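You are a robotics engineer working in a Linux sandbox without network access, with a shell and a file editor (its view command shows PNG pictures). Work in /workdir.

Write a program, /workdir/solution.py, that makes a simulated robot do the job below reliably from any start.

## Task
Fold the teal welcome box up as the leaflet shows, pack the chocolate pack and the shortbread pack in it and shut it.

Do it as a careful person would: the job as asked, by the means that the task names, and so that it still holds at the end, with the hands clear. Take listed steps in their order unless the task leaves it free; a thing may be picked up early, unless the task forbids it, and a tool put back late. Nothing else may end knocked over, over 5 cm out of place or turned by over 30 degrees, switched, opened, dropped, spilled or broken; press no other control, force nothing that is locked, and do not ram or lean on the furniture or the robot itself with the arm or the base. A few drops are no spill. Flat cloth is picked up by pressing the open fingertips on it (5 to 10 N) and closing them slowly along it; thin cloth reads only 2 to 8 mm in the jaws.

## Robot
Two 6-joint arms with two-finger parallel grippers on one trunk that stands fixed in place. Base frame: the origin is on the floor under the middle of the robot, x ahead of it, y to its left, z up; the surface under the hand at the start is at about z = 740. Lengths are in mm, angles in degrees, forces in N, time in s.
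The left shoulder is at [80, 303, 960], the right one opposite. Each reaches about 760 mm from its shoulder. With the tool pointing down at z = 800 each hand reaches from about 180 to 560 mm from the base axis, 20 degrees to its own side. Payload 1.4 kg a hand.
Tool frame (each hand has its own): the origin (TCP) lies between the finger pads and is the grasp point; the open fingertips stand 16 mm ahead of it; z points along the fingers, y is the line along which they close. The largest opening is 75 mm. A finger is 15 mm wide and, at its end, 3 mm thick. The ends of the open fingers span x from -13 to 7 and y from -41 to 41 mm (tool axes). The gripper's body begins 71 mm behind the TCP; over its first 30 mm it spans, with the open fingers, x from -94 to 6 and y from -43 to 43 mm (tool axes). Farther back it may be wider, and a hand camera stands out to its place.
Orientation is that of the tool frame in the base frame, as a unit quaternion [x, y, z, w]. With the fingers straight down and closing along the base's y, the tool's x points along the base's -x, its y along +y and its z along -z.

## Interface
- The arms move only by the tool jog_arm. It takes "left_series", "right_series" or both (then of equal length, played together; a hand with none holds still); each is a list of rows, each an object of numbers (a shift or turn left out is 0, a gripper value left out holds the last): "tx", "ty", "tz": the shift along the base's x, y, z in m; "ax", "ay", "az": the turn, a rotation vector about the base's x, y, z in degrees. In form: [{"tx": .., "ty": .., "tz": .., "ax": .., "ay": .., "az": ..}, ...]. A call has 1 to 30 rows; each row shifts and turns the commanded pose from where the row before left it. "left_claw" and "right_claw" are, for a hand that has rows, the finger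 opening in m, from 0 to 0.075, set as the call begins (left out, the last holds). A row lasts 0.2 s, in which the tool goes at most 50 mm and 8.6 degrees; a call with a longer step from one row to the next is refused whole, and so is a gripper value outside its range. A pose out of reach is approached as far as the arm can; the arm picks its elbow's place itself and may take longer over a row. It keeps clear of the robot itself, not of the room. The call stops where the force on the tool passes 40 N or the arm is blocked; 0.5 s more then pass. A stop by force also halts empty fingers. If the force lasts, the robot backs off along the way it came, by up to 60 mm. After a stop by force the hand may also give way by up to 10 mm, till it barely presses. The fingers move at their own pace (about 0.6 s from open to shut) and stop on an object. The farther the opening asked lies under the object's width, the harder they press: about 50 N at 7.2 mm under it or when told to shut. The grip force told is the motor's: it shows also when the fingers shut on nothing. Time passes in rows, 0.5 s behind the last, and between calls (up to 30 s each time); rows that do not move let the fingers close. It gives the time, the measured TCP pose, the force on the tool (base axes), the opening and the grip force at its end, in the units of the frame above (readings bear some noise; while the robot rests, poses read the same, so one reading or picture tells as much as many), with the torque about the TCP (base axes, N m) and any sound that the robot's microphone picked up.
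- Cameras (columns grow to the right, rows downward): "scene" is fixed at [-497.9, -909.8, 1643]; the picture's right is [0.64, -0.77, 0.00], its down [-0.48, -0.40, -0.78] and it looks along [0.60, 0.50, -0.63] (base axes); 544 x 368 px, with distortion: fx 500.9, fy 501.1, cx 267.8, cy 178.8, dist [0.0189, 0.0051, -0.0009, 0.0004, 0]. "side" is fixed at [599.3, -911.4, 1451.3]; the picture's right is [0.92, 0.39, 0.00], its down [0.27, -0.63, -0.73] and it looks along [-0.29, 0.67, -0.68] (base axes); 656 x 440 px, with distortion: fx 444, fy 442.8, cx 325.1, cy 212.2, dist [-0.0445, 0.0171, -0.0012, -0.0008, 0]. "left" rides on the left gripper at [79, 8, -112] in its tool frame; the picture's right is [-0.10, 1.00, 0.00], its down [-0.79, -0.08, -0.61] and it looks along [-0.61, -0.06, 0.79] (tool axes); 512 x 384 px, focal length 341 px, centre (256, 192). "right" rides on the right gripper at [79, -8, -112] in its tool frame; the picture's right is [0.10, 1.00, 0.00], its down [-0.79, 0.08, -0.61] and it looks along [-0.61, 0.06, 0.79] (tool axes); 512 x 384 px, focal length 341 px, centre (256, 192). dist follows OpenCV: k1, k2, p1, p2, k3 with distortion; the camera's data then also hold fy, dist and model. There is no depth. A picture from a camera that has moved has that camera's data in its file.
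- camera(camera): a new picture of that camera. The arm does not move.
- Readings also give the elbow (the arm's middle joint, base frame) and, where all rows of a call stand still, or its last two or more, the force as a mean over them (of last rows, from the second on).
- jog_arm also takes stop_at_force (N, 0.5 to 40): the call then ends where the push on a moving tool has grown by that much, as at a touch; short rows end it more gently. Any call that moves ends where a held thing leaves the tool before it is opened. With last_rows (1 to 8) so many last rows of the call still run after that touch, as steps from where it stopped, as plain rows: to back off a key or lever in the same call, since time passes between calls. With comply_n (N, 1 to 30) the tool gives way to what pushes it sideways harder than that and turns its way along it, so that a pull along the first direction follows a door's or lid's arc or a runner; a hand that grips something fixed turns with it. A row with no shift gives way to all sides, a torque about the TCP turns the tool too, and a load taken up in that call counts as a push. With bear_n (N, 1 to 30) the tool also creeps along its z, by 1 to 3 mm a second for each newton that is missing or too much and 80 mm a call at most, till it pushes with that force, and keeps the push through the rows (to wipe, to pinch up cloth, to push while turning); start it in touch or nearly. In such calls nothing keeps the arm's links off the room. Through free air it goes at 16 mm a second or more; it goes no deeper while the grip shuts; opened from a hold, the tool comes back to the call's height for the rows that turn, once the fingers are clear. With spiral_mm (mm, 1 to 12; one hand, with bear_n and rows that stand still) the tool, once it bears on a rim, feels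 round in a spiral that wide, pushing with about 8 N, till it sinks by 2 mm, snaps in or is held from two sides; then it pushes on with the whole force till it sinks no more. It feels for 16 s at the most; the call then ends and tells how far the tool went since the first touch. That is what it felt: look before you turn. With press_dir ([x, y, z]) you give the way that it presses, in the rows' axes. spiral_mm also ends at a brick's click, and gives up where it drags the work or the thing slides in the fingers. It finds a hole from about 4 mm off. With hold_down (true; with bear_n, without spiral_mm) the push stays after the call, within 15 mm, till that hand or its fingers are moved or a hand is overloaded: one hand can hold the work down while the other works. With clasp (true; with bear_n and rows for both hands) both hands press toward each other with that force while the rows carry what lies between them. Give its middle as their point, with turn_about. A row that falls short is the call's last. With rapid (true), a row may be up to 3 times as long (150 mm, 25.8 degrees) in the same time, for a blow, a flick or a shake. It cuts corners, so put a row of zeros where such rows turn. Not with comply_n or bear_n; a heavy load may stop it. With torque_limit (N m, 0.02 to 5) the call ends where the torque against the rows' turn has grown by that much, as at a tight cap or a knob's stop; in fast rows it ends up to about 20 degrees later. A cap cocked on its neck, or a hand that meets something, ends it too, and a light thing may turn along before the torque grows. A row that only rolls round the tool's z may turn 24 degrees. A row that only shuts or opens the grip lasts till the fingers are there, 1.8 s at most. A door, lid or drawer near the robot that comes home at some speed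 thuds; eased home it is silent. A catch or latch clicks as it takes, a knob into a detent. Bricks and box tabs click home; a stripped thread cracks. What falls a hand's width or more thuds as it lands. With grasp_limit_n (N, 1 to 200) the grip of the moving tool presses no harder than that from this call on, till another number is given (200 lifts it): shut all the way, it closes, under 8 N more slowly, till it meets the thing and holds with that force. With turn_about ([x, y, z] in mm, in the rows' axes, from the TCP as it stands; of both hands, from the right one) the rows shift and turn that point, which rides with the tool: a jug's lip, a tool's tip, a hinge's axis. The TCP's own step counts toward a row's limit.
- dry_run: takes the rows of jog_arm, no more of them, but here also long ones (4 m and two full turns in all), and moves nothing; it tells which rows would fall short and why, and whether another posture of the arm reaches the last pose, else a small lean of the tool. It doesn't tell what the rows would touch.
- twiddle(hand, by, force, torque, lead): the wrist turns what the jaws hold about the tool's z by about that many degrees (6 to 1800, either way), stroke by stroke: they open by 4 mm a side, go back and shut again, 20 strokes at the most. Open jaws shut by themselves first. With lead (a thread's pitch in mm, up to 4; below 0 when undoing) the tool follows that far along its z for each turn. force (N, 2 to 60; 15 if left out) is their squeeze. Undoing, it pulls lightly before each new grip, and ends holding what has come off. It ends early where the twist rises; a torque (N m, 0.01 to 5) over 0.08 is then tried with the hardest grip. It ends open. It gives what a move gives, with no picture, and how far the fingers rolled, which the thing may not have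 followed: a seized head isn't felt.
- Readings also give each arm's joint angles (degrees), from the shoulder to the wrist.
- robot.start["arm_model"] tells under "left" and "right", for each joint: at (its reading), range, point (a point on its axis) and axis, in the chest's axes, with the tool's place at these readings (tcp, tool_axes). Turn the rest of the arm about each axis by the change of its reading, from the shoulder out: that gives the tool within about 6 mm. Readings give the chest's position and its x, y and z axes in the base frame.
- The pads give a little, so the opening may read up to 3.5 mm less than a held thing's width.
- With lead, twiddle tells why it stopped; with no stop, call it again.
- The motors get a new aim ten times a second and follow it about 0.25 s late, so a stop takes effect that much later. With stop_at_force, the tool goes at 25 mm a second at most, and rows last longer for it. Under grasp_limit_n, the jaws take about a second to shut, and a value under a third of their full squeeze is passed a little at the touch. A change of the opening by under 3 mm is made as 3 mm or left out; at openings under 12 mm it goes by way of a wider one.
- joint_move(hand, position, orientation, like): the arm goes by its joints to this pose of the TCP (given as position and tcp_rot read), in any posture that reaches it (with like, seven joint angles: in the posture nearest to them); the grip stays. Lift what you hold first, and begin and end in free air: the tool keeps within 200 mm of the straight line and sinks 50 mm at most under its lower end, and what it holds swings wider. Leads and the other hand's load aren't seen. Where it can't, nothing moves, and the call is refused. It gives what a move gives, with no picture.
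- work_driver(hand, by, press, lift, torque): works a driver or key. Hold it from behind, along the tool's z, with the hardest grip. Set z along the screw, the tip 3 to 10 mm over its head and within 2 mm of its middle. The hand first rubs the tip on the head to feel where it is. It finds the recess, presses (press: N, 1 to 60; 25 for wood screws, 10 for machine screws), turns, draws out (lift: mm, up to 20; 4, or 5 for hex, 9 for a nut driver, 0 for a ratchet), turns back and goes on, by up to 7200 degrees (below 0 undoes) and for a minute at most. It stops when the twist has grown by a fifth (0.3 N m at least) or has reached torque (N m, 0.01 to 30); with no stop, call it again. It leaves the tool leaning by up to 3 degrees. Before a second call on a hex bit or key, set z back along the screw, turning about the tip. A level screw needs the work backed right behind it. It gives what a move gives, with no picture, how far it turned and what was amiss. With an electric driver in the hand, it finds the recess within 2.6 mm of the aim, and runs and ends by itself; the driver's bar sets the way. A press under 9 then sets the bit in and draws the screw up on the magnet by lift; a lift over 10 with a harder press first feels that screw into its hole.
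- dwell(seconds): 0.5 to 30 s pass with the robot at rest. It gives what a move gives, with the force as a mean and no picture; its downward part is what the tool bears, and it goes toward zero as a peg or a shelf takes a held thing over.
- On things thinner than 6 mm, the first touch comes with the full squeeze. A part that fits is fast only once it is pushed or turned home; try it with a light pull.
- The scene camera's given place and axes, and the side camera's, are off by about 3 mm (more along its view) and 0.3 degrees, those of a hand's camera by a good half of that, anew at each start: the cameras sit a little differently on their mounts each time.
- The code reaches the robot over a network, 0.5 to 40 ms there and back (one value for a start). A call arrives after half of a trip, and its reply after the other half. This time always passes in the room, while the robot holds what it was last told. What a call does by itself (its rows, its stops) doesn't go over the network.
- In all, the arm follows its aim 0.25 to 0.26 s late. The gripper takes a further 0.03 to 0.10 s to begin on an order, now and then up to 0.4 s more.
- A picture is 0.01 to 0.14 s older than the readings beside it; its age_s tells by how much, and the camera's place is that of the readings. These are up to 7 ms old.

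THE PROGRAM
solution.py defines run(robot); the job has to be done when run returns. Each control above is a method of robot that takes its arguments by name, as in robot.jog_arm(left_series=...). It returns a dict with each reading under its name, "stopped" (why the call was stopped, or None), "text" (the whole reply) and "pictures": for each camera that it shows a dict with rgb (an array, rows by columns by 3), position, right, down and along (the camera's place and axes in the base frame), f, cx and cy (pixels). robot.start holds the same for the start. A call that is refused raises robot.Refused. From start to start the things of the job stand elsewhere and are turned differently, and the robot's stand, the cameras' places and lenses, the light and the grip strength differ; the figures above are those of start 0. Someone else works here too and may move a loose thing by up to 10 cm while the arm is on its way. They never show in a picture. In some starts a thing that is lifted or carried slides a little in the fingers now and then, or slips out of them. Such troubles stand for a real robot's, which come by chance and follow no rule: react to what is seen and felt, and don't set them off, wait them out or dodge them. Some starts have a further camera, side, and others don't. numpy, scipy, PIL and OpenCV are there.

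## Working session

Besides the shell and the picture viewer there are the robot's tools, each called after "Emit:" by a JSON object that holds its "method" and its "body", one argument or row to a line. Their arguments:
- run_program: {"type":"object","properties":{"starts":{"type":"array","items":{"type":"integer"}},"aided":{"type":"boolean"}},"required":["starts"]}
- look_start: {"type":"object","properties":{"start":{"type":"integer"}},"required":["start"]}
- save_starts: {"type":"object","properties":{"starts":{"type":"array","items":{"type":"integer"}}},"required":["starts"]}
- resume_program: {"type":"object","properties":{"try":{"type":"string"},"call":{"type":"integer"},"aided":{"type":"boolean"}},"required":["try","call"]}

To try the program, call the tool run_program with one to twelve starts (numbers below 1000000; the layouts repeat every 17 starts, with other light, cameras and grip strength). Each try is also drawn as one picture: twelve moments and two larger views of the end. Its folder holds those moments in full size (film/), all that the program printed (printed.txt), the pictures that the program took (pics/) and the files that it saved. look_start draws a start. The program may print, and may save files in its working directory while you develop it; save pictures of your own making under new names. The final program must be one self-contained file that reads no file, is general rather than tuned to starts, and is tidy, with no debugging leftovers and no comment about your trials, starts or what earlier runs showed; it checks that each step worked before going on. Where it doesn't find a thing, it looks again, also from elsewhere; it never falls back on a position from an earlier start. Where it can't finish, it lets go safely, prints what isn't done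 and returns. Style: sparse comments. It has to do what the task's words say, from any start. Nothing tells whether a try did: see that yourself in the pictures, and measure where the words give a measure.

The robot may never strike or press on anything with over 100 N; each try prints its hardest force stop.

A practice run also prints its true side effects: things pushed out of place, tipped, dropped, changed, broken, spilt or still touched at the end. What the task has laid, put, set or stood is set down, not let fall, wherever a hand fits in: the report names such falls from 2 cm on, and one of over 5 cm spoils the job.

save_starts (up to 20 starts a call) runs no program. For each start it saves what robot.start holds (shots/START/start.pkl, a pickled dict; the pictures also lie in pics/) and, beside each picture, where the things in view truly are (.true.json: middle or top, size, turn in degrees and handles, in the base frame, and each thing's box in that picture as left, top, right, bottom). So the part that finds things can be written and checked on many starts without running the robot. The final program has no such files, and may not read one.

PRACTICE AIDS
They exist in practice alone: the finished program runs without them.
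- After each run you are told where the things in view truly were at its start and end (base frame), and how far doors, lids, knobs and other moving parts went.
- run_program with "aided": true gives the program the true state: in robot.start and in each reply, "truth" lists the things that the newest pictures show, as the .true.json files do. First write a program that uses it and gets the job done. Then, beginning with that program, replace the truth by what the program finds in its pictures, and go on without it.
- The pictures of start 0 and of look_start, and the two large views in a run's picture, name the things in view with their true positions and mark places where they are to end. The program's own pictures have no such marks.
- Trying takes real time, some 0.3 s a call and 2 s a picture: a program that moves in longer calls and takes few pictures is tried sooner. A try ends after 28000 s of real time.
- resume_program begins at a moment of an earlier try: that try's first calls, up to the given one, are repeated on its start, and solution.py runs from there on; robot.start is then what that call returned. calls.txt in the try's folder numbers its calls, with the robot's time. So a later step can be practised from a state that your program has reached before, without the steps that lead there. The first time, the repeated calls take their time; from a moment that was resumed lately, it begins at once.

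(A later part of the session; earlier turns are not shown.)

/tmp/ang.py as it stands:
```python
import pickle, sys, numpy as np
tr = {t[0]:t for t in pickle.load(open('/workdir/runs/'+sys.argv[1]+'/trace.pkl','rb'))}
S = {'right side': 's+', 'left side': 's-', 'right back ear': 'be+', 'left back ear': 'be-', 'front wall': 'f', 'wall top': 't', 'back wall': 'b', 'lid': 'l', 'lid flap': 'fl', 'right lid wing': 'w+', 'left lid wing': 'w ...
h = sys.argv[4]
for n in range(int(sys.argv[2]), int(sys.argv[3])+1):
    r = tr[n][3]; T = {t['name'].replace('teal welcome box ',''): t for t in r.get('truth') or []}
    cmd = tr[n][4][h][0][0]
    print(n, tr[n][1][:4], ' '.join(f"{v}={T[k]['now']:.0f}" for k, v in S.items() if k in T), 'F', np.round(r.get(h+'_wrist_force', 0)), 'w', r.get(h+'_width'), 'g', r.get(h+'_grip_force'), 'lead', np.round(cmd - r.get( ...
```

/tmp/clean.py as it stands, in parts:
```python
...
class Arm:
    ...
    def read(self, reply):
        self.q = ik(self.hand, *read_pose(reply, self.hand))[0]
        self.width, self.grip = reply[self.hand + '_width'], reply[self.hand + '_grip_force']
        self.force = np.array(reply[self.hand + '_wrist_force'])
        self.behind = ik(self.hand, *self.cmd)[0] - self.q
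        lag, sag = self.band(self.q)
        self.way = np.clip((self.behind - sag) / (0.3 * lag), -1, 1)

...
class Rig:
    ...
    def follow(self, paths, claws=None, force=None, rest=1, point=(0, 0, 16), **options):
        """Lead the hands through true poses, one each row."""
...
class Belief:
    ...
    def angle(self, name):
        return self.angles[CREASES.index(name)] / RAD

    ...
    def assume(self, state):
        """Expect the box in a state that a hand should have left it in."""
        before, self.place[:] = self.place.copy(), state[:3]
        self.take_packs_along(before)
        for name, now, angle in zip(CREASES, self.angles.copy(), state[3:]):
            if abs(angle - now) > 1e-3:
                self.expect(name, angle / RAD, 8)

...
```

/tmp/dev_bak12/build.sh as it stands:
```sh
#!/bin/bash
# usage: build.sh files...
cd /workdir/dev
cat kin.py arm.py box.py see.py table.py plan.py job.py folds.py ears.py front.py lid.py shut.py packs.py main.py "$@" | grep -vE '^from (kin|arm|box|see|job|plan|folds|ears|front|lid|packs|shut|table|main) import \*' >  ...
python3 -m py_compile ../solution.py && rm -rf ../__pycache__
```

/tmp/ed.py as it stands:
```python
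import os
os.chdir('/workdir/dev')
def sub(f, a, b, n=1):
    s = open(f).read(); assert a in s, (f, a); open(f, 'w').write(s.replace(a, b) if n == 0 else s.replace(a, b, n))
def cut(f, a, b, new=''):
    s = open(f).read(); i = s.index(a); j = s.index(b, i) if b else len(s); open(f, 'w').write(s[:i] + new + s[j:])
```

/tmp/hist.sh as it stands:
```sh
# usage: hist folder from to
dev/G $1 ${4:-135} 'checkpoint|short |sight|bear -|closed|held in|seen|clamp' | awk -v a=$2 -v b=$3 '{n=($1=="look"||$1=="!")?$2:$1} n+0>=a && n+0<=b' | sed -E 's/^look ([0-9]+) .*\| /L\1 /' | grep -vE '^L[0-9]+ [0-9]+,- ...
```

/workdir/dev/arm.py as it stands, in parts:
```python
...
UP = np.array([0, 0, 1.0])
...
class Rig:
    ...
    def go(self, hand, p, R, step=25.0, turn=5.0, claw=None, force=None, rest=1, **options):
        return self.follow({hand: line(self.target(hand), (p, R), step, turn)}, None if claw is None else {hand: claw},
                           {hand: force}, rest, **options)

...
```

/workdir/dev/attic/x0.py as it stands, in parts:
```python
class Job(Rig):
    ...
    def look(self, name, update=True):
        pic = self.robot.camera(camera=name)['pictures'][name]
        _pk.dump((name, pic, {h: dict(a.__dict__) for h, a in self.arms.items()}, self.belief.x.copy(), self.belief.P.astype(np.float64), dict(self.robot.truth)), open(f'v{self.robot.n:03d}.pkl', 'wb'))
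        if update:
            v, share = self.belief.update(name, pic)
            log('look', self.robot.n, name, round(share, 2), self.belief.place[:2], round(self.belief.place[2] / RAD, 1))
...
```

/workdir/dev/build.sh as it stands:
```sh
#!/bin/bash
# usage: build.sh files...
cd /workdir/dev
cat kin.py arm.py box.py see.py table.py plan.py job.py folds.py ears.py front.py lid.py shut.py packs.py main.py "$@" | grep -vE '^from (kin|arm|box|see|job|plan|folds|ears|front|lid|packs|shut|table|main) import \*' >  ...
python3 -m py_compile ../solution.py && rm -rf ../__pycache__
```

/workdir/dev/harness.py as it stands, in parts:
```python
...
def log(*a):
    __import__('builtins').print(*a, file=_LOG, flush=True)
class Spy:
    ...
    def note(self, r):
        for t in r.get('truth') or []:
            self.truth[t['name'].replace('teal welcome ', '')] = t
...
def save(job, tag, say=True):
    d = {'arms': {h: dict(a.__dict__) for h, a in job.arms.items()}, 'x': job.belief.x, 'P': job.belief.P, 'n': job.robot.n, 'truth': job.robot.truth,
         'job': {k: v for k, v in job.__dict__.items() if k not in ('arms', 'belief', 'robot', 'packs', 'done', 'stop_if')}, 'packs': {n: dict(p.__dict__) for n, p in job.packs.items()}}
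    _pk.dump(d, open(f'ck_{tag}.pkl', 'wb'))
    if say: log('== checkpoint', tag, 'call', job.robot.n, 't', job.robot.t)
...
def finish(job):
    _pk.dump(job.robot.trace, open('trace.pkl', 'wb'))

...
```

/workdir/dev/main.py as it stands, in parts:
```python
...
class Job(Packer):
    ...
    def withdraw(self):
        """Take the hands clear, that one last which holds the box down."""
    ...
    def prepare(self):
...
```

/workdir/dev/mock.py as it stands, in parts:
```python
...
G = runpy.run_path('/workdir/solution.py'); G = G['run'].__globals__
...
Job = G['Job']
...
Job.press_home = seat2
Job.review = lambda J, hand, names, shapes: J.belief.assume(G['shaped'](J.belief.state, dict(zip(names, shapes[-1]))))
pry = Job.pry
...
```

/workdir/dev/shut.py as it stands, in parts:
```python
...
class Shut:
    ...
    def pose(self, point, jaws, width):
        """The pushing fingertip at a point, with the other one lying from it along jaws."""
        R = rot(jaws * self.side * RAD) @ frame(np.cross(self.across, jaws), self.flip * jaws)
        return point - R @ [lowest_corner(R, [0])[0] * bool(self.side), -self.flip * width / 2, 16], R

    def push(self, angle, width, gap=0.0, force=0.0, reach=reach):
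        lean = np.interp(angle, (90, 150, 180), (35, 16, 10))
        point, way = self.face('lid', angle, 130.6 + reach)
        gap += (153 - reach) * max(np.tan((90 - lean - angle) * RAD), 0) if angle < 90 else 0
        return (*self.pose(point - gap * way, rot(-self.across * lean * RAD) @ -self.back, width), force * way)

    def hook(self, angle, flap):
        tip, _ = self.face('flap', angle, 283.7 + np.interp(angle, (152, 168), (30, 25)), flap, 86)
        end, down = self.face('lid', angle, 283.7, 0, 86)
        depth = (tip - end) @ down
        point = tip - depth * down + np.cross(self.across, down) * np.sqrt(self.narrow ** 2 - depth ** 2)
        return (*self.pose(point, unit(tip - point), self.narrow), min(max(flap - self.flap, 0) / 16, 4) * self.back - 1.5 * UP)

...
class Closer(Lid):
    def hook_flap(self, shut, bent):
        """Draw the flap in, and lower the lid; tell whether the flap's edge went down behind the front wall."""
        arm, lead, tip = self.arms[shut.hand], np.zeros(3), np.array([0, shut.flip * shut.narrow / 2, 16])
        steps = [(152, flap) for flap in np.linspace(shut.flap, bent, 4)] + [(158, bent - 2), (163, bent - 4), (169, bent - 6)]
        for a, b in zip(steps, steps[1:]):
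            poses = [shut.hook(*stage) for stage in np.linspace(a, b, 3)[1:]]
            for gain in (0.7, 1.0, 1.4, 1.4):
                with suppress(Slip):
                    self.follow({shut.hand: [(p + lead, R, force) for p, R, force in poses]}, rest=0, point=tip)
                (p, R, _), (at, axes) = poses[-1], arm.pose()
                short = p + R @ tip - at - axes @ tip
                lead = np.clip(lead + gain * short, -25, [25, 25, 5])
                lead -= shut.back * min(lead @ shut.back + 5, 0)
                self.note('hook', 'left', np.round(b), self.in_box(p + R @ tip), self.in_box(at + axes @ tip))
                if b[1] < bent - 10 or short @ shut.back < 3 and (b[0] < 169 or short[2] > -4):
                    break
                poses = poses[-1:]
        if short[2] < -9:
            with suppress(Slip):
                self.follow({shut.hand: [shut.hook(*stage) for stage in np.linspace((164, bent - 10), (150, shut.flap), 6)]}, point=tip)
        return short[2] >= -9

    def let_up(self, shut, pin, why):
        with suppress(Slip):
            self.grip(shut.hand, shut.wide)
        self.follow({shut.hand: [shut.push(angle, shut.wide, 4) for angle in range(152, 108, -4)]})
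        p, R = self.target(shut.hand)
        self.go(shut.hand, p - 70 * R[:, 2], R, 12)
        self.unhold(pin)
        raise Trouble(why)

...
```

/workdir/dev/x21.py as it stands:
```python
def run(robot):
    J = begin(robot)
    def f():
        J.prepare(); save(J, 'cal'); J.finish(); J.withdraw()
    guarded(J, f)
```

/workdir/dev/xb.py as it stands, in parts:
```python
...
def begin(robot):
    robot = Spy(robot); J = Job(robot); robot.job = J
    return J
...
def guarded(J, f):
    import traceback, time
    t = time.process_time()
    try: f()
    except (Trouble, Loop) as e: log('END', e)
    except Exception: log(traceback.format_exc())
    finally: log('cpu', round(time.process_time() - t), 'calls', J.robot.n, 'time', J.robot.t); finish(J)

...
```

Emit:
{"method": "resume_program", "body": {
  "try": "096_start3408",
  "call": 1117,
  "aided": true
}}

```text
start 3408: the program ran to its end; ended at 2326 s after 68 calls; force stops 0; side effects: none; picture: runs/097_start3408/film.png
truly, at the start (base frame, mm): teal welcome box middle [451.0, -62.0, 741.0], turned -155.0 degrees; chocolate pack middle [506.0, 180.0, 749.0], turned 103.0 degrees; teal welcome box inside top [452.0, -63.0, 743.0], turned -155.0 degrees; shortbread pack middle [342.0, 206.0, 750.0], turned -107.0 degrees; teal welcome box right side middle [346.0, -110.0, 741.0], turned to 0.0 degrees (shut 90.0, open 0.0); teal welcome box right front ear middle [300.0, -13.0, 741.0], turned to -0.0 degrees (shut 90.0, open 0.0); teal welcome box inner wall middle [383.0, 85.0, 741.0], turned to 0.0 degrees (shut 90.0, open 0.0); teal welcome box right back ear middle [390.0, -206.0, 741.0], turned to 0.0 degrees (shut 90.0, open 0.0); teal welcome box wall top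 middle [394.0, 60.0, 741.0], turned to -0.0 degrees (shut 90.0, open 0.0); teal welcome box front wall middle [406.0, 35.0, 741.0], turned to -0.0 degrees (shut 90.0, open 0.0); teal welcome box back wall middle [496.0, -158.0, 741.0], turned to -0.0 degrees (shut 90.0, open 0.0); teal welcome box left front ear middle [511.0, 85.0, 741.0], turned to -0.0 degrees (shut 90.0, open 0.0); teal welcome box right lid wing middle [443.0, -297.0, 741.0], turned to 0.0 degrees (shut 90.0, open 0.0); teal welcome box lid middle [538.0, -250.0, 741.0], turned to 0.0 degrees (shut 90.0, open 0.0); teal welcome box left side middle [556.0, -13.0, 741.0], turned to 0.0 degrees (shut 90.0, open 0.0); teal welcome box left back ear middle [601.0, -109.0, 741.0], turned to 0.0 degrees (shut 90.0, open 0.0)
truly, at the end (base frame, mm): teal welcome box middle [389.0, 8.0, 741.0], turned -171.0 degrees; chocolate pack middle [427.0, 10.0, 752.0], turned 98.0 degrees; teal welcome box inside top [389.0, 6.0, 743.0], turned -171.0 degrees; shortbread pack middle [353.0, -1.0, 753.0], turned 99.0 degrees; teal welcome box right back ear middle [338.0, -79.0, 766.0], turned to 89.4 degrees (shut 90.0, open 0.0); teal welcome box right lid wing middle [303.0, -10.0, 768.0], turned to 88.2 degrees (shut 90.0, open 0.0); teal welcome box right side middle [299.0, -6.0, 766.0], turned to 89.7 degrees (shut 90.0, open 0.0); teal welcome box lid middle [390.0, 1.0, 787.0], turned to 94.9 degrees (shut 90.0, open 0.0); teal welcome box back wall middle [402.0, -74.0, 766.0], turned to 87.6 degrees (shut 90.0, open 0.0); teal welcome box right front ear middle [315.0, 76.0, 766.0], turned to 89.6 degrees (shut 90.0, open 0.0); teal welcome box wall top middle [377.0, 86.0, 791.0], turned to 89.1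 degrees (shut 90.0, open 0.0); teal welcome box left back ear middle [465.0, -60.0, 766.0], turned to 89.4 degrees (shut 90.0, open 0.0); teal welcome box lid flap middle [378.0, 77.0, 764.0], turned to 84.8 degrees (shut 90.0, open 0.0); teal welcome box inner wall middle [378.0, 82.0, 766.0], turned to 90.0 degrees (shut 90.0, open 0.0); teal welcome box front wall middle [376.0, 89.0, 766.0], turned to 89.4 degrees (shut 90.0, open 0.0); teal welcome box left lid wing middle [477.0, 17.0, 768.0], turned to 87.9 degrees (shut 90.0, open 0.0)
truly, parts that move: teal welcome box right side turns from 90 (shut) to 0 (open) degrees: 0 at the start, 0 to 126.9 on the way, 89.7 at the end; teal welcome box right front ear turns from 90 (shut) to 0 (open) degrees: -0 at the start, -0.6 to 141.5 on the way, 89.6 at the end; teal welcome box inner wall turns from 90 (shut) to 0 (open) degrees: 0 at the start, -0.1 to 128.3 on the way, 90 at the end; teal welcome box right back ear turns from 90 (shut) to 0 (open) degrees: 0 at the start, -1.1 to 140.9 on the way, 89.4 at the end; teal welcome box wall top turns from 90 (shut) to 0 (open) degrees: -0 at the start, -0.3 to 91.5 on the way, 89.1 at the end; teal welcome box front wall turns from 90 (shut) to 0 (open) degrees: -0 at the start, -1.1 to 94.4 on the way, 89.4 at the end; teal welcome box back wall turns from 90 (shut) to 0 (open) degrees: -0 at the start, -3.3 to 90.5 on the way, 87.6 at the end; teal welcome box left front ear turns from 90 (shut) to 0 (open) degrees: -0 at the start, -0.7 to 132.9 on the way, 89.6 at the end
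```

```bash
cd /workdir; bash /tmp/hist.sh 097_start3408 1137 1200 170
```

```text
1139 pinned tip [-25.6 -73.1 49.5] w 0.0 [-19.6 -74.6 46.8] 386,7 y-171 
1145 narrow tip [ 2.8 -48.5 119. ] w 63.5 385,9 y-171 bear-=90 back=90 lid=60 wing-=87
1146 hook tip [-25.5 -74.1 49.6] w 0.0 [152. 79.] [ 6.8 -70.3 103. ] [ -1.5 -68.2 99.8] 385,9 y-171 back=84 lid=69 flap=81
1147 hook tip [-25.5 -74. 49.6] w 0.0 [152. 97.] [ 6.8 -62.7 98. ] [ -0.4 -59. 105.2] 385,9 y-171 lid=66 flap=92
1148 hook tip [-25.5 -74. 49.6] w 0.0 [152. 114.] [ 6.8 -53.8 95.5] [ 3.2 -48.2 97.2] 385,9 y-171 flap=115
1149 hook tip [-25.6 -74.1 49.6] w 0.0 [158. 112.] [ 6.8 -58.7 82.7] [ 5.9 -53.9 79.6] 385,9 y-171 lid=73
1150 hook tip [-25.6 -74.1 49.6] w 0.0 [163. 110.] [ 6.8 -62. 71.6] [ 6.5 -56.7 69.7] 385,9 y-171 lid=76
1151 hook tip [-25.6 -74.1 49.6] w 0.0 [169. 108.] [ 6.8 -64.5 57.6] [ 6.6 -58.3 56.9] 385,9 y-171 back=86 lid=81
1152 unhooked tip [ 9.5 -27.5 77.2] w 75.0 385,9 y-171 lid=78 flap=104
1155 home 3 tip [ 8.5 -28.7 74.2] w 75.0 [-8.4 -7. 13.2] 386,9 y-171 
1156 home 5 tip [ 8.4 -28.2 73.8] w 75.0 [-7.3 -4. 15.4] 386,9 y-171 lid=80
1157 home 8 tip [ 8. -28.4 71.1] w 75.0 [-8.2 -5.1 17.5] 387,9 y-171 
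1159 free tip [ -5.6 -45.9 213.7] w 75.0 389,8 y-171 flap=92
1163 review [-46. -46. -12. -19. -3. -4. -43. 124. 131. 134.] [86.2 79.5 92. ] 389,8 y-171 bear+=89
1165 review [-88. -76. -60. -45. -30. -30. -79. 242. 249. 249.] [87.7 78.2 96. ] 389,8 y-171 
1168 review [-88. -72. -45. -15. 3. 7. -65. 389. 396. 399.] [87.8 78.5 94.1] 389,8 y-171 
1179 review [ 41. 48. -38. -4. 16. -20. 30. 179. 175. 175.] [90.4 89.5 60.8] 389,8 y-171 lid=95 flap=85
1181 review [-16. -9. -77. -45. -13. -60. -16. 297. 292. 292.] [89.2 89.8 72.8] 389,8 y-171 
1183 review [ -49. -16. -136. -81. -13. -60. -78. 444. 440. 439.] [88.9 90.8 72.4] 389,8 y-171 
```

```bash
cd /workdir/dev; cat > /tmp/e2.py <<'E'
exec(open('/tmp/ed.py').read())
sub('shut.py', """        with suppress(Slip):
            self.go(hand, *shut.push(172, shut.wide, reach=shut.home)[:2], 8, 4, shut.wide, -2.5 * UP)
        self.note('unhooked', hand)
""", """        self.unhook(shut)
""")
sub('shut.py', "    def let_up(self, shut, pin, why):", '''    def unhook(self, shut):
        """Move the finger off the flap before raising it, or it lifts the lid by its corner."""
        arm, (p, R, _) = self.arms[shut.hand], shut.hook(169, 100)
        for force in (1, 3, 5):
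            with suppress(Slip):
                self.follow({shut.hand: [(p - 6 * shut.back, R, -force * shut.back - 1.5 * UP)] * 2}, {shut.hand: shut.wide})
            self.note('let go', shut.hand, round((arm.pose()[0] - p) @ shut.back, 1))
            if (arm.pose()[0] - p) @ shut.back < 0:
                break
        self.go(shut.hand, *shut.push(172, shut.wide, reach=shut.home)[:2], 8, 4, force=-2.5 * UP)
        self.note('unhooked', shut.hand)

    def let_up(self, shut, pin, why):''')
E
python3 /tmp/e2.py; ./X 096_start3408/ck_1117.pkl "J.finish()"
```

```text
(no output)
```

Emit:
{"method": "resume_program", "body": {
  "try": "096_start3408",
  "call": 1117,
  "aided": true
}}

```text
start 3408: the program ran to its end; ended at 2303 s after 67 calls; force stops 0; side effects: none; picture: runs/098_start3408/film.png
truly, at the start (base frame, mm): teal welcome box middle [451.0, -62.0, 741.0], turned -155.0 degrees; chocolate pack middle [506.0, 180.0, 749.0], turned 103.0 degrees; teal welcome box inside top [452.0, -63.0, 743.0], turned -155.0 degrees; shortbread pack middle [342.0, 206.0, 750.0], turned -107.0 degrees; teal welcome box right side middle [346.0, -110.0, 741.0], turned to 0.0 degrees (shut 90.0, open 0.0); teal welcome box right front ear middle [300.0, -13.0, 741.0], turned to -0.0 degrees (shut 90.0, open 0.0); teal welcome box inner wall middle [383.0, 85.0, 741.0], turned to 0.0 degrees (shut 90.0, open 0.0); teal welcome box right back ear middle [390.0, -206.0, 741.0], turned to 0.0 degrees (shut 90.0, open 0.0); teal welcome box wall top middle [394.0, 60.0, 741.0], turned to -0.0 degrees (shut 90.0, open 0.0); teal welcome box front wall middle [406.0, 35.0, 741.0], turned to -0.0 degrees (shut 90.0, open 0.0);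 teal welcome box back wall middle [496.0, -158.0, 741.0], turned to -0.0 degrees (shut 90.0, open 0.0); teal welcome box left front ear middle [511.0, 85.0, 741.0], turned to -0.0 degrees (shut 90.0, open 0.0); teal welcome box right lid wing middle [443.0, -297.0, 741.0], turned to 0.0 degrees (shut 90.0, open 0.0); teal welcome box lid middle [538.0, -250.0, 741.0], turned to 0.0 degrees (shut 90.0, open 0.0); teal welcome box left side middle [556.0, -13.0, 741.0], turned to 0.0 degrees (shut 90.0, open 0.0); teal welcome box left back ear middle [601.0, -109.0, 741.0], turned to 0.0 degrees (shut 90.0, open 0.0)
truly, at the end (base frame, mm): teal welcome box middle [386.0, 7.0, 741.0], turned -171.0 degrees; chocolate pack middle [422.0, 9.0, 752.0], turned 99.0 degrees; teal welcome box inside top [386.0, 5.0, 743.0], turned -171.0 degrees; shortbread pack middle [349.0, -3.0, 753.0], turned 99.0 degrees; teal welcome box right lid wing middle [300.0, -12.0, 768.0], turned to 88.0 degrees (shut 90.0, open 0.0); teal welcome box right side middle [295.0, -8.0, 766.0], turned to 89.6 degrees (shut 90.0, open 0.0); teal welcome box lid middle [387.0, 0.0, 787.0], turned to 94.4 degrees (shut 90.0, open 0.0); teal welcome box wall top middle [373.0, 84.0, 791.0], turned to 89.1 degrees (shut 90.0, open 0.0); teal welcome box inner wall middle [374.0, 80.0, 767.0], turned to 90.1 degrees (shut 90.0, open 0.0); teal welcome box lid flap middle [375.0, 76.0, 764.0], turned to 85.4 degrees (shut 90.0, open 0.0); teal welcome box front wall middle [373.0, 87.0, 766.0], turned to 89.4 degrees (shut 90.0, open 0.0); teal welcome box right back ear middle [335.0, -81.0, 766.0], turned to 90.1 degrees (shut 90.0, open 0.0); teal welcome box back wall middle [399.0, -75.0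, 766.0], turned to 88.0 degrees (shut 90.0, open 0.0); teal welcome box left lid wing middle [473.0, 17.0, 768.0], turned to 87.9 degrees (shut 90.0, open 0.0); teal welcome box left side middle [476.0, 22.0, 766.0], turned to 89.6 degrees (shut 90.0, open 0.0); teal welcome box left back ear middle [462.0, -60.0, 766.0], turned to 89.5 degrees (shut 90.0, open 0.0)
truly, parts that move: teal welcome box right side turns from 90 (shut) to 0 (open) degrees: 0 at the start, 0 to 90.2 on the way, 89.6 at the end; teal welcome box right front ear turns from 90 (shut) to 0 (open) degrees: -0 at the start, -0 to 89.6 on the way, 89.6 at the end; teal welcome box inner wall turns from 90 (shut) to 0 (open) degrees: 0 at the start, 0 to 90.1 on the way, 90.1 at the end; teal welcome box right back ear turns from 90 (shut) to 0 (open) degrees: 0 at the start, 0 to 91.6 on the way, 90.1 at the end; teal welcome box wall top turns from 90 (shut) to 0 (open) degrees: -0 at the start, -0 to 90.2 on the way, 89.1 at the end; teal welcome box front wall turns from 90 (shut) to 0 (open) degrees: -0 at the start, -0 to 90.5 on the way, 89.4 at the end; teal welcome box back wall turns from 90 (shut) to 0 (open) degrees: -0 at the start, -0 to 90.5 on the way, 88 at the end; teal welcome box left front ear turns from 90 (shut) to 0 (open) degrees: -0 at the start, -0 to 89.6 on the way, 89.6 at the end
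```

```bash
cd /workdir; bash /tmp/hist.sh 098_start3408 1150 1200 170;  python3 /tmp/ang.py 098_start3408 1151 1160 right
```

```text
1155 narrow tip [ 2.3 -47.8 121. ] w 63.5 386,7 y-171 bear+=90 bear-=90 back=90 lid=59 wing-=87
1156 hook tip [-24. -73.6 49.5] w 0.0 [152. 77.] [ 6.8 -71. 103.6] [ -1.5 -67.1 101.6] 386,7 y-171 back=84 lid=69 flap=80
1157 hook tip [-24. -73.5 49.5] w 0.0 [152. 96.] [ 6.8 -63.1 98.2] [ -2.1 -59. 105.9] 386,7 y-171 lid=67 flap=89
1158 hook tip [-24. -73.5 49.5] w 0.0 [152. 114.] [ 6.8 -53.8 95.5] [ 4.1 -47.3 98.1] 386,7 y-171 flap=113
1159 hook tip [-24. -73.5 49.5] w 0.0 [158. 112.] [ 6.8 -58.7 82.7] [ 6.7 -53.8 79.4] 386,7 y-171 lid=74
1160 hook tip [-24. -73.4 49.5] w 0.0 [163. 110.] [ 6.8 -62. 71.6] [ 7. -56.4 69.8] 386,7 y-171 lid=77
1161 hook tip [-24. -73.4 49.5] w 0.0 [169. 108.] [ 6.8 -64.5 57.6] [ 7. -58.3 55.5] 386,7 y-171 back=86 lid=82
1162 let go tip [ 5.1 -31.2 59.8] w 74.7 4.6 386,7 y-171 flap=100
1163 let go tip [ 5.1 -32.4 59.7] w 74.7 3.5 386,7 y-171 
1164 let go tip [ 6.7 -35. 59.3] w 74.7 1.0 386,7 y-171 
1165 unhooked tip [ 5.1 -30.9 62.2] w 75.0 386,6 y-171 lid=91 flap=87
1168 home 3 tip [ 7. -35. 56.5] w 75.0 [-5.7 -9.5 4. ] 386,6 y-171 back=89 lid=93
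1169 home 5 tip [ 7.3 -34.8 56. ] w 75.0 [-5.1 -8.8 5.9] 386,7 y-171 
1170 home 8 tip [ 7.4 -34.5 55.3] w 74.7 [-4.9 -6.2 8.5] 386,7 y-171 
1172 free tip [ -5.2 -43.1 213. ] w 74.7 386,7 y-171 flap=85
1176 review [ 43. 44. 2. 25. 53. 46. 49. 190. 202. 182.] [93.4 86.6 96. ] 386,7 y-171 
1178 review [107. 136. 75. 102. 132. 126. 125. 361. 386. 364.] [90.5 89.2 96. ] 386,7 y-171 
1180 review [ 69. 125. 97. 103. 113. 124. 68. 459. 531. 508.] [90.8 89. 95.3] 386,7 y-171 
1151 jog_ s+=90 s-=89 be+=83 be-=79 f=90 t=89 b=17 l=13 fl=59 w+=89 w-=85 F [-7. -1.  1.] w 74.7 g 0.1 lead [10. -1. -3.] 
1152 jog_ s+=89 s-=89 be+=87 be-=87 f=90 t=89 b=59 l=31 fl=58 w+=89 w-=85 F [-7. -5. -2.] w 74.7 g 0.2 lead [-18. 118. -64.] 
1153 jog_ s+=89 s-=89 be+=90 be-=90 f=90 t=89 b=90 l=50 fl=58 w+=89 w-=87 F [-6. -8.  1.] w 74.7 g 0.1 lead [ -3.  -1. -11.] 
1154 jog_ s+=89 s-=89 be+=90 be-=90 f=90 t=89 b=90 l=59 fl=58 w+=89 w-=87 F [-6. -8.  1.] w 63.5 g 0.3 lead [ 4.  6. -6.] 
1155 dwel s+=89 s-=89 be+=90 be-=90 f=90 t=89 b=90 l=59 fl=58 w+=89 w-=87 F [-6. -8.  0.] w 63.5 g 0.8 lead [ 3.  6. -6.] 
1156 jog_ s+=89 s-=89 be+=89 be-=89 f=90 t=89 b=84 l=69 fl=80 w+=89 w-=87 F [-6. -7.  0.] w 63.5 g 1.2 lead [ -8. -19. -13.] 
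1157 jog_ s+=89 s-=89 be+=89 be-=89 f=90 t=89 b=84 l=67 fl=89 w+=89 w-=87 F [ 6. 10.  2.] w 63.5 g 1.2 lead [ -3. -26.   0.] 
1158 jog_ s+=89 s-=89 be+=89 be-=89 f=90 t=89 b=84 l=67 fl=113 w+=89 w-=87 F [ 4. 11.  1.] w 63.9 g 0.6 lead [ -9. -26.  -5.] 
1159 jog_ s+=89 s-=89 be+=89 be-=89 f=90 t=89 b=85 l=74 fl=112 w+=89 w-=87 F [-3. -4.  4.] w 63.9 g 1.0 lead [-16. -28. -20.] 
1160 jog_ s+=89 s-=89 be+=89 be-=89 f=90 t=89 b=86 l=77 fl=112 w+=89 w-=87 F [-4. -6.  3.] w 63.9 g 1.9 lead [-16. -27. -18.] 
```

```bash
cd /workdir/dev; cat > /tmp/e3.py <<'E'
exec(open('/tmp/ed.py').read())
sub('shut.py', "for force in (1, 3, 5):\n            with suppress(Slip):\n                self.follow({shut.hand: [(p - 6", "for force in (2, 5):\n            with suppress(Slip):\n                self.follow({shut.hand: [(p - 6")
sub('shut.py', "@ shut.back < 0:\n                break\n        self.go", "@ shut.back < 4:\n                break\n        self.go")
E
python3 /tmp/e3.py; cd ..; for r in runs/096_*; do echo "== ${r:14}"; grep -E "TROUBLE|withdraw" -B2 $r/log.txt | grep -vE "^look|checkpoint|^--|seen|^   !" | sed -E 's/np.float64//g; s/ +/ /g' | cut -c1-140 | head -14; done
```

```text
== 3401
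390 take hold of the side+ ('side+', (26.94), 'left', 1, -30, -35, -0.79) None 1 T 428,-37 y-179 
394 TROUBLE stopped in row 2 (left hand): the force on the tool passed its limit at 40 N (the readings are from after the stop) T 432,-38 y-
852 over 147 in -33.9 -3.7 out -17.8 8.2 w 17.0 g 0.0 F 14 T 401,5 y175 z745 t2 lid=0 wing-=133
853 TROUBLE stopped in row 1 (right hand): the arm was blocked (hand on something outside) T 401,5 y175 z745 t2 wing-=128
877 bend the wing- ('wing-', (74.73), 34, 36, 'right', 1, -12, 222) None 1 T 399,8 y175 
897 TROUBLE stopped in row 1 (right hand): the arm was blocked (hand on something outside) T 399,8 y175 z746 t3 wing-=128
945 over 147 in -34.1 -4.9 out -17.7 7.2 w 17.4 g 0.0 F 14 T 403,3 y174 z747 t4 wing-=134
947 TROUBLE stopped in row 1 (right hand): the arm was blocked (hand on something outside) T 404,3 y174 z747 t4 wing-=130
== 3402
== 3405
575 shut tip [100.3 14.1 43.8] w 1.9 55.7 T 446,-34 y-178 z745 t2 side+=60
576 TROUBLE stopped in row 6 (left hand): the held thing left the tool T 484,-34 y-180 side+=36
1244 carry chocolate ('left', -1, -10, 0, 1) 0.4 T 400,8 y179 
1249 took tip [ -88.7 -294.6 3.7] w 46.9 0.2 T 400,8 y179 
1250 TROUBLE the chocolate pack was missed T 400,8 y179 
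== 3407
45 carry chocolate ('left', -1, 0, 0, 0) 1 T 308,-10 y-153 
50 took tip [-228.8 -198. 2. ] w 46.0 0.2 T 308,-10 y-153 
51 TROUBLE the chocolate pack was missed T 308,-10 y-153 
442 bear 0.6 in -7.6 -0.9 out 42.9 -1.9 w 47.5 g 10.1 F 26 T 362,-32 y-177 side-=18
443 TROUBLE stopped in row 2 (right hand): the held thing left the tool T 362,-32 y-177 side-=19
472 bear 0.6 in -7.2 -1.4 out 41.4 -2.4 w 45.6 g 10.1 F 26 T 362,-32 y-177 
473 TROUBLE stopped in row 2 (right hand): the held thing left the tool T 362,-32 y-177 side-=24
1188 took tip [ 58.8 -316.3 1.6] w 49.8 32.9 T 400,11 y179 
1192 TROUBLE stopped in row 1 (left hand): the held thing left the tool T 400,11 y179 
== 3408
== 3410
== 3411
== 3412
== 3413
1026 hook tip [-16.2 -74.1 49.7] w 0.0 [169. 128.] [ 6.8 -55.8 59.7] [-14.6 -61.6 98.1] T 397,10 y-170 
1027 hook tip [-16.1 -74.1 49.7] w 0.0 [169. 128.] [ 6.8 -55.8 59.7] [-14.4 -62. 98. ] T 397,10 y-170 
1032 TROUBLE the flap does not go in T 396,10 y-169 bear+=81 bear-=80 lid=78 wing+=91 wing-=95
1351 lay the lid down (0, 10) (-1, 45, 0) 0.12 T 391,8 y-171 
1354 shut tip [-14.3 -74.3 39.2] w 3.6 3.4 T 430,-37 y-170 side+=75 side-=83 fear+=82 fear-=78 front=-0 top=43
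1356 TROUBLE the front was missed T 430,-37 y-170 front=16
== 3414
330 roll 28 in -10.6 -1.2 out 37.8 20.6 w 50.0 g 5.1 F 24 T 435,-28 y178 side+=42
331 TROUBLE stopped in row 1 (right hand): the force on the tool passed its limit at 40 N (the readings are from after the stop) T 437,-28 y
== 3415
1314 took tip [ -79.7 -323.6 3.6] w 49.8 20.4 T 393,9 y179 
1315 TROUBLE stopped in row 6 (left hand): the held thing left the tool T 393,9 y179 
1316 withdraw stopped (left hand): the held thing left the tool T 393,9 y179 
1341 took tip [ -78.9 -325.1 3.2] w 49.8 20.6 T 393,9 y179 
1342 TROUBLE stopped in row 6 (left hand): the held thing left the tool T 393,9 y179 
== 3416
```

```bash
cd /workdir; bash /tmp/hist.sh 096_start3401 826 1000 150 | cut -c1-150; python3 /tmp/ang.py 096_start3401 842 854 right; bash /tmp/hist.sh 096_start3401 380 398 150;  python3 /tmp/ang.py 096_start3401 390 396 left; python3 /tmp/ang.py 096_start3414 326 333 right
```

```text
827 shut tip [91.4 -4. 26.7] w 1.9 59.8 392,22 y160 
828 stage 1 tip [78. 31.1 27.3] w 1.9 400,5 y175 
832 bend the wing- ('wing-', (71.7), 34, 36, 'right', 1, -12, 222) None 1 400,6 y175 
852 over 147 in -33.9 -3.7 out -17.8 8.2 w 17.0 g 0.0 F 14 401,5 y175 z745 t2 lid=0 wing-=133
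 ! 853 jog_arm stopped in row 1 (right hand): the arm was blocked (hand on something outside)
853 TROUBLE stopped in row 1 (right hand): the arm was blocked (hand on something outside) 401,5 y175 z745 t2 wing-=128
860 review [ 65. 187. 173. 202. 103. 53. 59.] [89.4 84. 96. ] 400,11 y169 wing-=76
862 review [182. 371. 359. 387. 188. 144. 119.] [90.3 84.5 96.6] 400,11 y169 
864 review [299. 571. 560. 595. 278. 244. 157.] [90.2 86.4 98.5] 400,11 y169 
868 move the box ('side+', 'left', 1, 0, 0, 25, 0.0) None 1 400,11 y169 
872 shut tip [91. -3.8 26.9] w 1.9 60.3 401,10 y168 
873 stage 1 tip [92.5 8.2 27.3] w 1.9 399,8 y175 
877 bend the wing- ('wing-', (74.73), 34, 36, 'right', 1, -12, 222) None 1 399,8 y175 
 ! 897 jog_arm stopped in row 1 (right hand): the arm was blocked (hand on something outside)
897 TROUBLE stopped in row 1 (right hand): the arm was blocked (hand on something outside) 399,8 y175 z746 t3 wing-=128
904 review [161. 197. 183. 214. 174. 83. 89.] [89.9 84. 96. ] 401,13 y168 wing-=76
906 review [308. 383. 352. 417. 272. 139. 101.] [89.2 84. 96. ] 401,13 y168 
908 review [449. 573. 526. 611. 351. 214. 186.] [90. 84. 96.] 401,13 y168 
912 move the box ('side+', 'left', 1, 0, 0, 25, 0.0) None 1 401,13 y168 
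916 shut tip [89.6 -3.5 26.3] w 2.2 59.7 401,13 y168 side+=92
917 stage 1 tip [86.8 14.9 27.4] w 1.9 403,3 y174 
L921 403,3 y175 back=4
921 bend the wing- ('wing-', (75.2), 34, 36, 'right', 1, -12, 222) None 1 403,3 y175 
945 over 147 in -34.1 -4.9 out -17.7 7.2 w 17.4 g 0.0 F 14 403,3 y174 z747 t4 wing-=134
 ! 947 jog_arm stopped in row 1 (right hand): the arm was blocked (hand on something outside)
947 TROUBLE stopped in row 1 (right hand): the arm was blocked (hand on something outside) 404,3 y174 z747 t4 wing-=130
954 review [ 96. 183. 185. 185. 101. 104. 37.] [88.9 62.4 48.6] 406,6 y167 wing-=82
956 review [174. 295. 295. 388. 186. 191. 115.] [89.9 83.4 95.4] 406,6 y167 
960 move the box ('side+', 'left', 1, 0, 0, 25, 0.0) None 1 406,6 y167 
964 shut tip [89.8 -5.7 26.4] w 2.2 59.9 407,5 y167 
965 stage 1 tip [94.5 6.6 27.7] w 1.9 402,5 y174 
969 bend the wing- ('wing-', (79.9), 34, 36, 'right', 1, -12, 222) None 1 402,5 y175 
993 over 147 in -35.1 -4.8 out -19.3 6.8 w 16.6 g 0.0 F 15 401,6 y173 z747 t4 wing-=128
995 over 158 in -34.4 -4.9 out -22.5 3.8 w 11.8 g 0.6 F 14 401,6 y173 z747 t4 wing-=140
842 jog_ s+=89 s-=89 be+=84 be-=78 t=78 b=2 l=0 fl=62 w+=63 w-=89 F [-2. -1. 26.] w 37.7 g 0.2 lead [-43.  -7. -50.] 
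843 jog_ s+=89 s-=89 be+=84 be-=78 t=78 b=2 l=0 fl=62 w+=63 w-=99 F [-1. -0. 26.] w 37.4 g 0.0 lead [-70. -12. -51.] 
844 jog_ s+=89 s-=89 be+=84 be-=78 t=78 b=2 l=0 fl=62 w+=63 w-=103 F [-1. -0. 26.] w 34.0 g 0.2 lead [-69. -12. -50.] 
845 jog_ s+=89 s-=89 be+=84 be-=78 t=78 b=2 l=0 fl=62 w+=63 w-=111 F [-2. -1. 24.] w 33.7 g 0.0 lead [-86. -16. -55.] 
846 jog_ s+=89 s-=89 be+=84 be-=78 t=78 b=2 l=0 fl=62 w+=63 w-=116 F [-2. -0. 22.] w 30.3 g 0.1 lead [-85. -16. -54.] 
847 jog_ s+=89 s-=89 be+=84 be-=78 t=78 b=2 l=0 fl=62 w+=63 w-=118 F [-1. -1. 20.] w 30.3 g 0.0 lead [-82. -16. -53.] 
848 jog_ s+=89 s-=89 be+=84 be-=78 t=78 b=2 l=0 fl=62 w+=63 w-=123 F [-0. -1. 17.] w 25.2 g 0.1 lead [-82. -16. -52.] 
849 jog_ s+=89 s-=89 be+=84 be-=78 t=78 b=2 l=0 fl=62 w+=63 w-=123 F [ 0. -1. 17.] w 25.5 g 0.0 lead [-84. -16. -52.] 
850 jog_ s+=89 s-=89 be+=84 be-=78 t=78 b=2 l=0 fl=62 w+=63 w-=127 F [-0. -1. 15.] w 21.1 g 0.0 lead [-85. -17. -52.] 
851 jog_ s+=89 s-=89 be+=84 be-=78 t=78 b=2 l=0 fl=62 w+=63 w-=127 F [ 2. -2. 17.] w 21.1 g 0.1 lead [-86. -16. -52.] 
852 jog_ s+=89 s-=89 be+=84 be-=78 t=78 b=2 l=0 fl=62 w+=63 w-=133 F [ 2. -1. 14.] w 17.0 g 0.0 lead [-86. -16. -51.] 
853 jog_ s+=89 s-=89 be+=84 be-=78 t=78 b=2 l=-0 fl=62 w+=63 w-=128 F [ 2.  0. -1.] w 17.4 g 1.4 lead [-95. -18. -54.] stopped in row 1 (right hand): the arm was blocked
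854 join s+=89 s-=89 be+=84 be-=78 t=78 b=2 l=-0 fl=62 w+=63 w-=106 F [ 0.  0. -0.] w 17.4 g 1.6 lead [-1. -0. -1.] 
380 roll 32 in -5.2 -1.3 out 37.9 23.1 w 46.6 g 3.9 F 25 427,-37 y-179 side+=44
382 roll 36 in -3.8 -1.1 out 35.4 24.9 w 44.0 g 15.6 F 24 428,-37 y-179 side+=47
383 roll 40 in -4.4 -1.5 out 32.9 27.1 w 44.0 g 15.3 F 24 428,-37 y-179 side+=52
L390 428,-37 y-179 side+=27
390 take hold of the side+ ('side+', (26.94), 'left', 1, -30, -35, -0.79) None 1 428,-37 y-179 
 ! 394 jog_arm stopped in row 2 (left hand): the force on the tool passed its limit at 40 N 
394 TROUBLE stopped in row 2 (left hand): the force on the tool passed its limit at 40 N  432,-38 y-179 
390 came s+=27 s-=82 be+=1 f=0 t=-0 b=0 l=-0 fl=0 w+=0 F 0 w None g None lead [0. 0. 0.] 
391 jog_ s+=27 s-=82 be+=1 be-=-1 f=0 t=-0 b=0 l=-0 w+=0 F [-4.  6.  2.] w 65.9 g 0.0 lead [ 7. -9.  3.] 
392 jog_ s+=27 s-=82 be+=1 be-=-1 f=0 t=-0 b=0 l=-0 w+=0 F [-2. -2.  5.] w 65.9 g 0.0 lead [-1.  3. -8.] 
393 jog_ s+=27 s-=82 be+=1 be-=-1 f=0 t=-0 b=0 l=-0 w+=0 F [-10.  12.  14.] w 65.9 g 0.5 lead [ 10. -10.  -5.] 
394 jog_ s+=27 s-=82 be+=1 be-=-1 f=0 t=-0 b=0 l=-0 w+=0 F [-2.  0.  3.] w 35.9 g 0.1 lead [-4. -0. -2.] stopped in row 2 (left hand): the force on the too
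395 join s+=27 s-=82 be+=1 be-=-1 f=0 t=-0 b=0 l=-0 w+=0 F [-0.  1.  1.] w 36.3 g 0.3 lead [ 0.  0. -0.] 
396 jog_ s+=27 s-=82 be+=1 be-=-1 f=0 t=-0 b=0 l=-0 w+=0 F [0. 1. 2.] w 64.0 g 0.0 lead [-9.  1. -6.] 
326 jog_ s+=12 s-=82 be+=0 be-=-1 f=0 t=0 b=0 l=-0 w+=0 F [-4. -0. 28.] w 51.9 g 15.6 lead [-30. -53. -50.] 
327 jog_ s+=28 s-=82 be+=0 be-=-1 f=0 t=0 b=0 l=-0 w+=0 F [-11.  -2.  24.] w 51.1 g 12.0 lead [  4. -34. -45.] 
328 jog_ s+=33 s-=82 be+=0 be-=-1 f=0 t=0 b=0 l=-0 w+=0 F [-11.  -3.  25.] w 50.7 g 8.9 lead [ 11. -30. -48.] 
329 jog_ s+=37 s-=82 be+=0 be-=-1 f=0 t=0 b=0 l=-0 w+=0 F [-11.  -3.  24.] w 50.4 g 7.5 lead [ 19. -27. -51.] 
330 jog_ s+=42 s-=82 be+=0 be-=-1 f=0 t=0 b=0 l=-0 w+=0 F [-11.  -3.  24.] w 50.0 g 5.1 lead [ 26. -23. -55.] 
331 jog_ s+=17 s-=82 be+=0 be-=-1 f=1 t=0 b=0 l=-0 w+=0 F [1. 1. 1.] w 46.8 g 0.0 lead [ 29. -25. -61.] stopped in row 1 (right hand): the force on the to
332 join s+=17 s-=82 be+=0 be-=-1 f=1 t=0 b=0 l=-0 w+=0 F [ 0. -0.  1.] w 46.8 g 0.0 lead [ 28. -25. -60.] 
333 join s+=17 s-=82 be+=0 be-=-1 f=1 t=0 b=0 l=-0 w+=0 F [ 0. -1.  0.] w 46.8 g 0.1 lead [ 0. -0. -0.] 
```

```bash
cd /workdir/dev; python3 - <<'E'
exec(open('/tmp/ed.py').read())
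sub('mock.py', "Job.review = lambda J, hand, names, shapes: J.belief.assume(G['shaped'](J.belief.state, dict(zip(names, shapes[-1]))))", "Job.review = lambda J, hand, names, shapes: J.belief.angle('lid') > 40 and J.belief.assume(G['shaped'](J.belief.state, dict(zip(names, shapes[-1]))))")
E
cat > x22.py <<'E'
def run(robot):
    J = begin(robot)
    if int(abs(robot.start['left_position'][0]) * 10) % 3 == 0:
        log('FORCED'); hook = Job.hook_flap; count = []
        def once(self, shut, bent):
            count.append(1)
            return len(count) > 3 and hook(self, shut, bent)
        Job.hook_flap = once
    def f():
        J.prepare(); save(J, 'cal'); J.finish(); J.withdraw()
    guarded(J, f)
E
./build.sh harness.py xb.py x21.py; (timeout 280 python3 mock.py 8 & timeout 280 python3 mock.py 13; wait); tail -12 /tmp/mock8/log.txt | cut -c1-150; grep -hE "TROUBLE|Error|END|back ear|arranged" /tmp/mock8/log.txt /tmp/mock13/log.txt | cut -c1-170
```

```text
13 mock calls 594 sim 949 real 114
8 mock calls 592 sim 954 real 115
575 hook tip [-15.9 -75.8  55.1] w 2 [152. 114.] [  6.8 -53.8  95.5] [  6.9 -54.3  95.5] 
576 hook tip [-15.9 -75.8  55.1] w 2 [158. 112.] [  6.8 -58.7  82.7] [  7.2 -58.6  83.5] 
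577 hook tip [-15.9 -75.8  55.1] w 2 [163. 110.] [  6.8 -62.   71.6] [  7.  -61.9  71.8] 
578 hook tip [-15.9 -75.8  55.1] w 2 [169. 108.] [  6.8 -64.5  57.6] [  6.9 -64.4  57.6] 
579 let go tip [  6.6 -41.4  65.4] w 75.0 -4.5 
580 unhooked tip [  6.1 -51.6  77.6] w 75.0 
583 home 3 tip [  6.3 -51.5  62.1] w 75.0 [ 0  0 20] 
584 home 5 tip [  5.5 -52.2  63. ] w 75.0 [ 0  0 20] 
585 home 8 tip [  5.4 -52.3  63.1] w 75.0 [ 0  0 20] 
587 free tip [  6.5 -51.4 200.3] w 75.0 
== checkpoint 589 call 589 t 951.2999999999997
cpu 114 calls 592 time 954.4999999999998
182 turn the back ear+  ('back ear+', 'right', 1, np.float64(-67.5), 117, 26, np.float64(0.11)) (10, 'left', -60, 40, 180) 0.37 
196 turn the back ear-  ('back ear-', 'right', 1, np.float64(82.5), -117, 37, np.float64(0.04)) (10, 'left', -60, 40, 180) 1 
184 turn the back ear+  ('back ear+', 'right', 1, np.float64(-67.5), 117, 26, np.float64(0.11)) (10, 'left', -60, 40, 180) 0.37 
198 turn the back ear-  ('back ear-', 'right', 1, np.float64(82.5), -117, 37, np.float64(0.04)) (10, 'left', -60, 40, 180) 1 
```

```bash
cd /workdir/dev; ./build.sh harness.py xb.py x22.py
```

```text
(no output)
```

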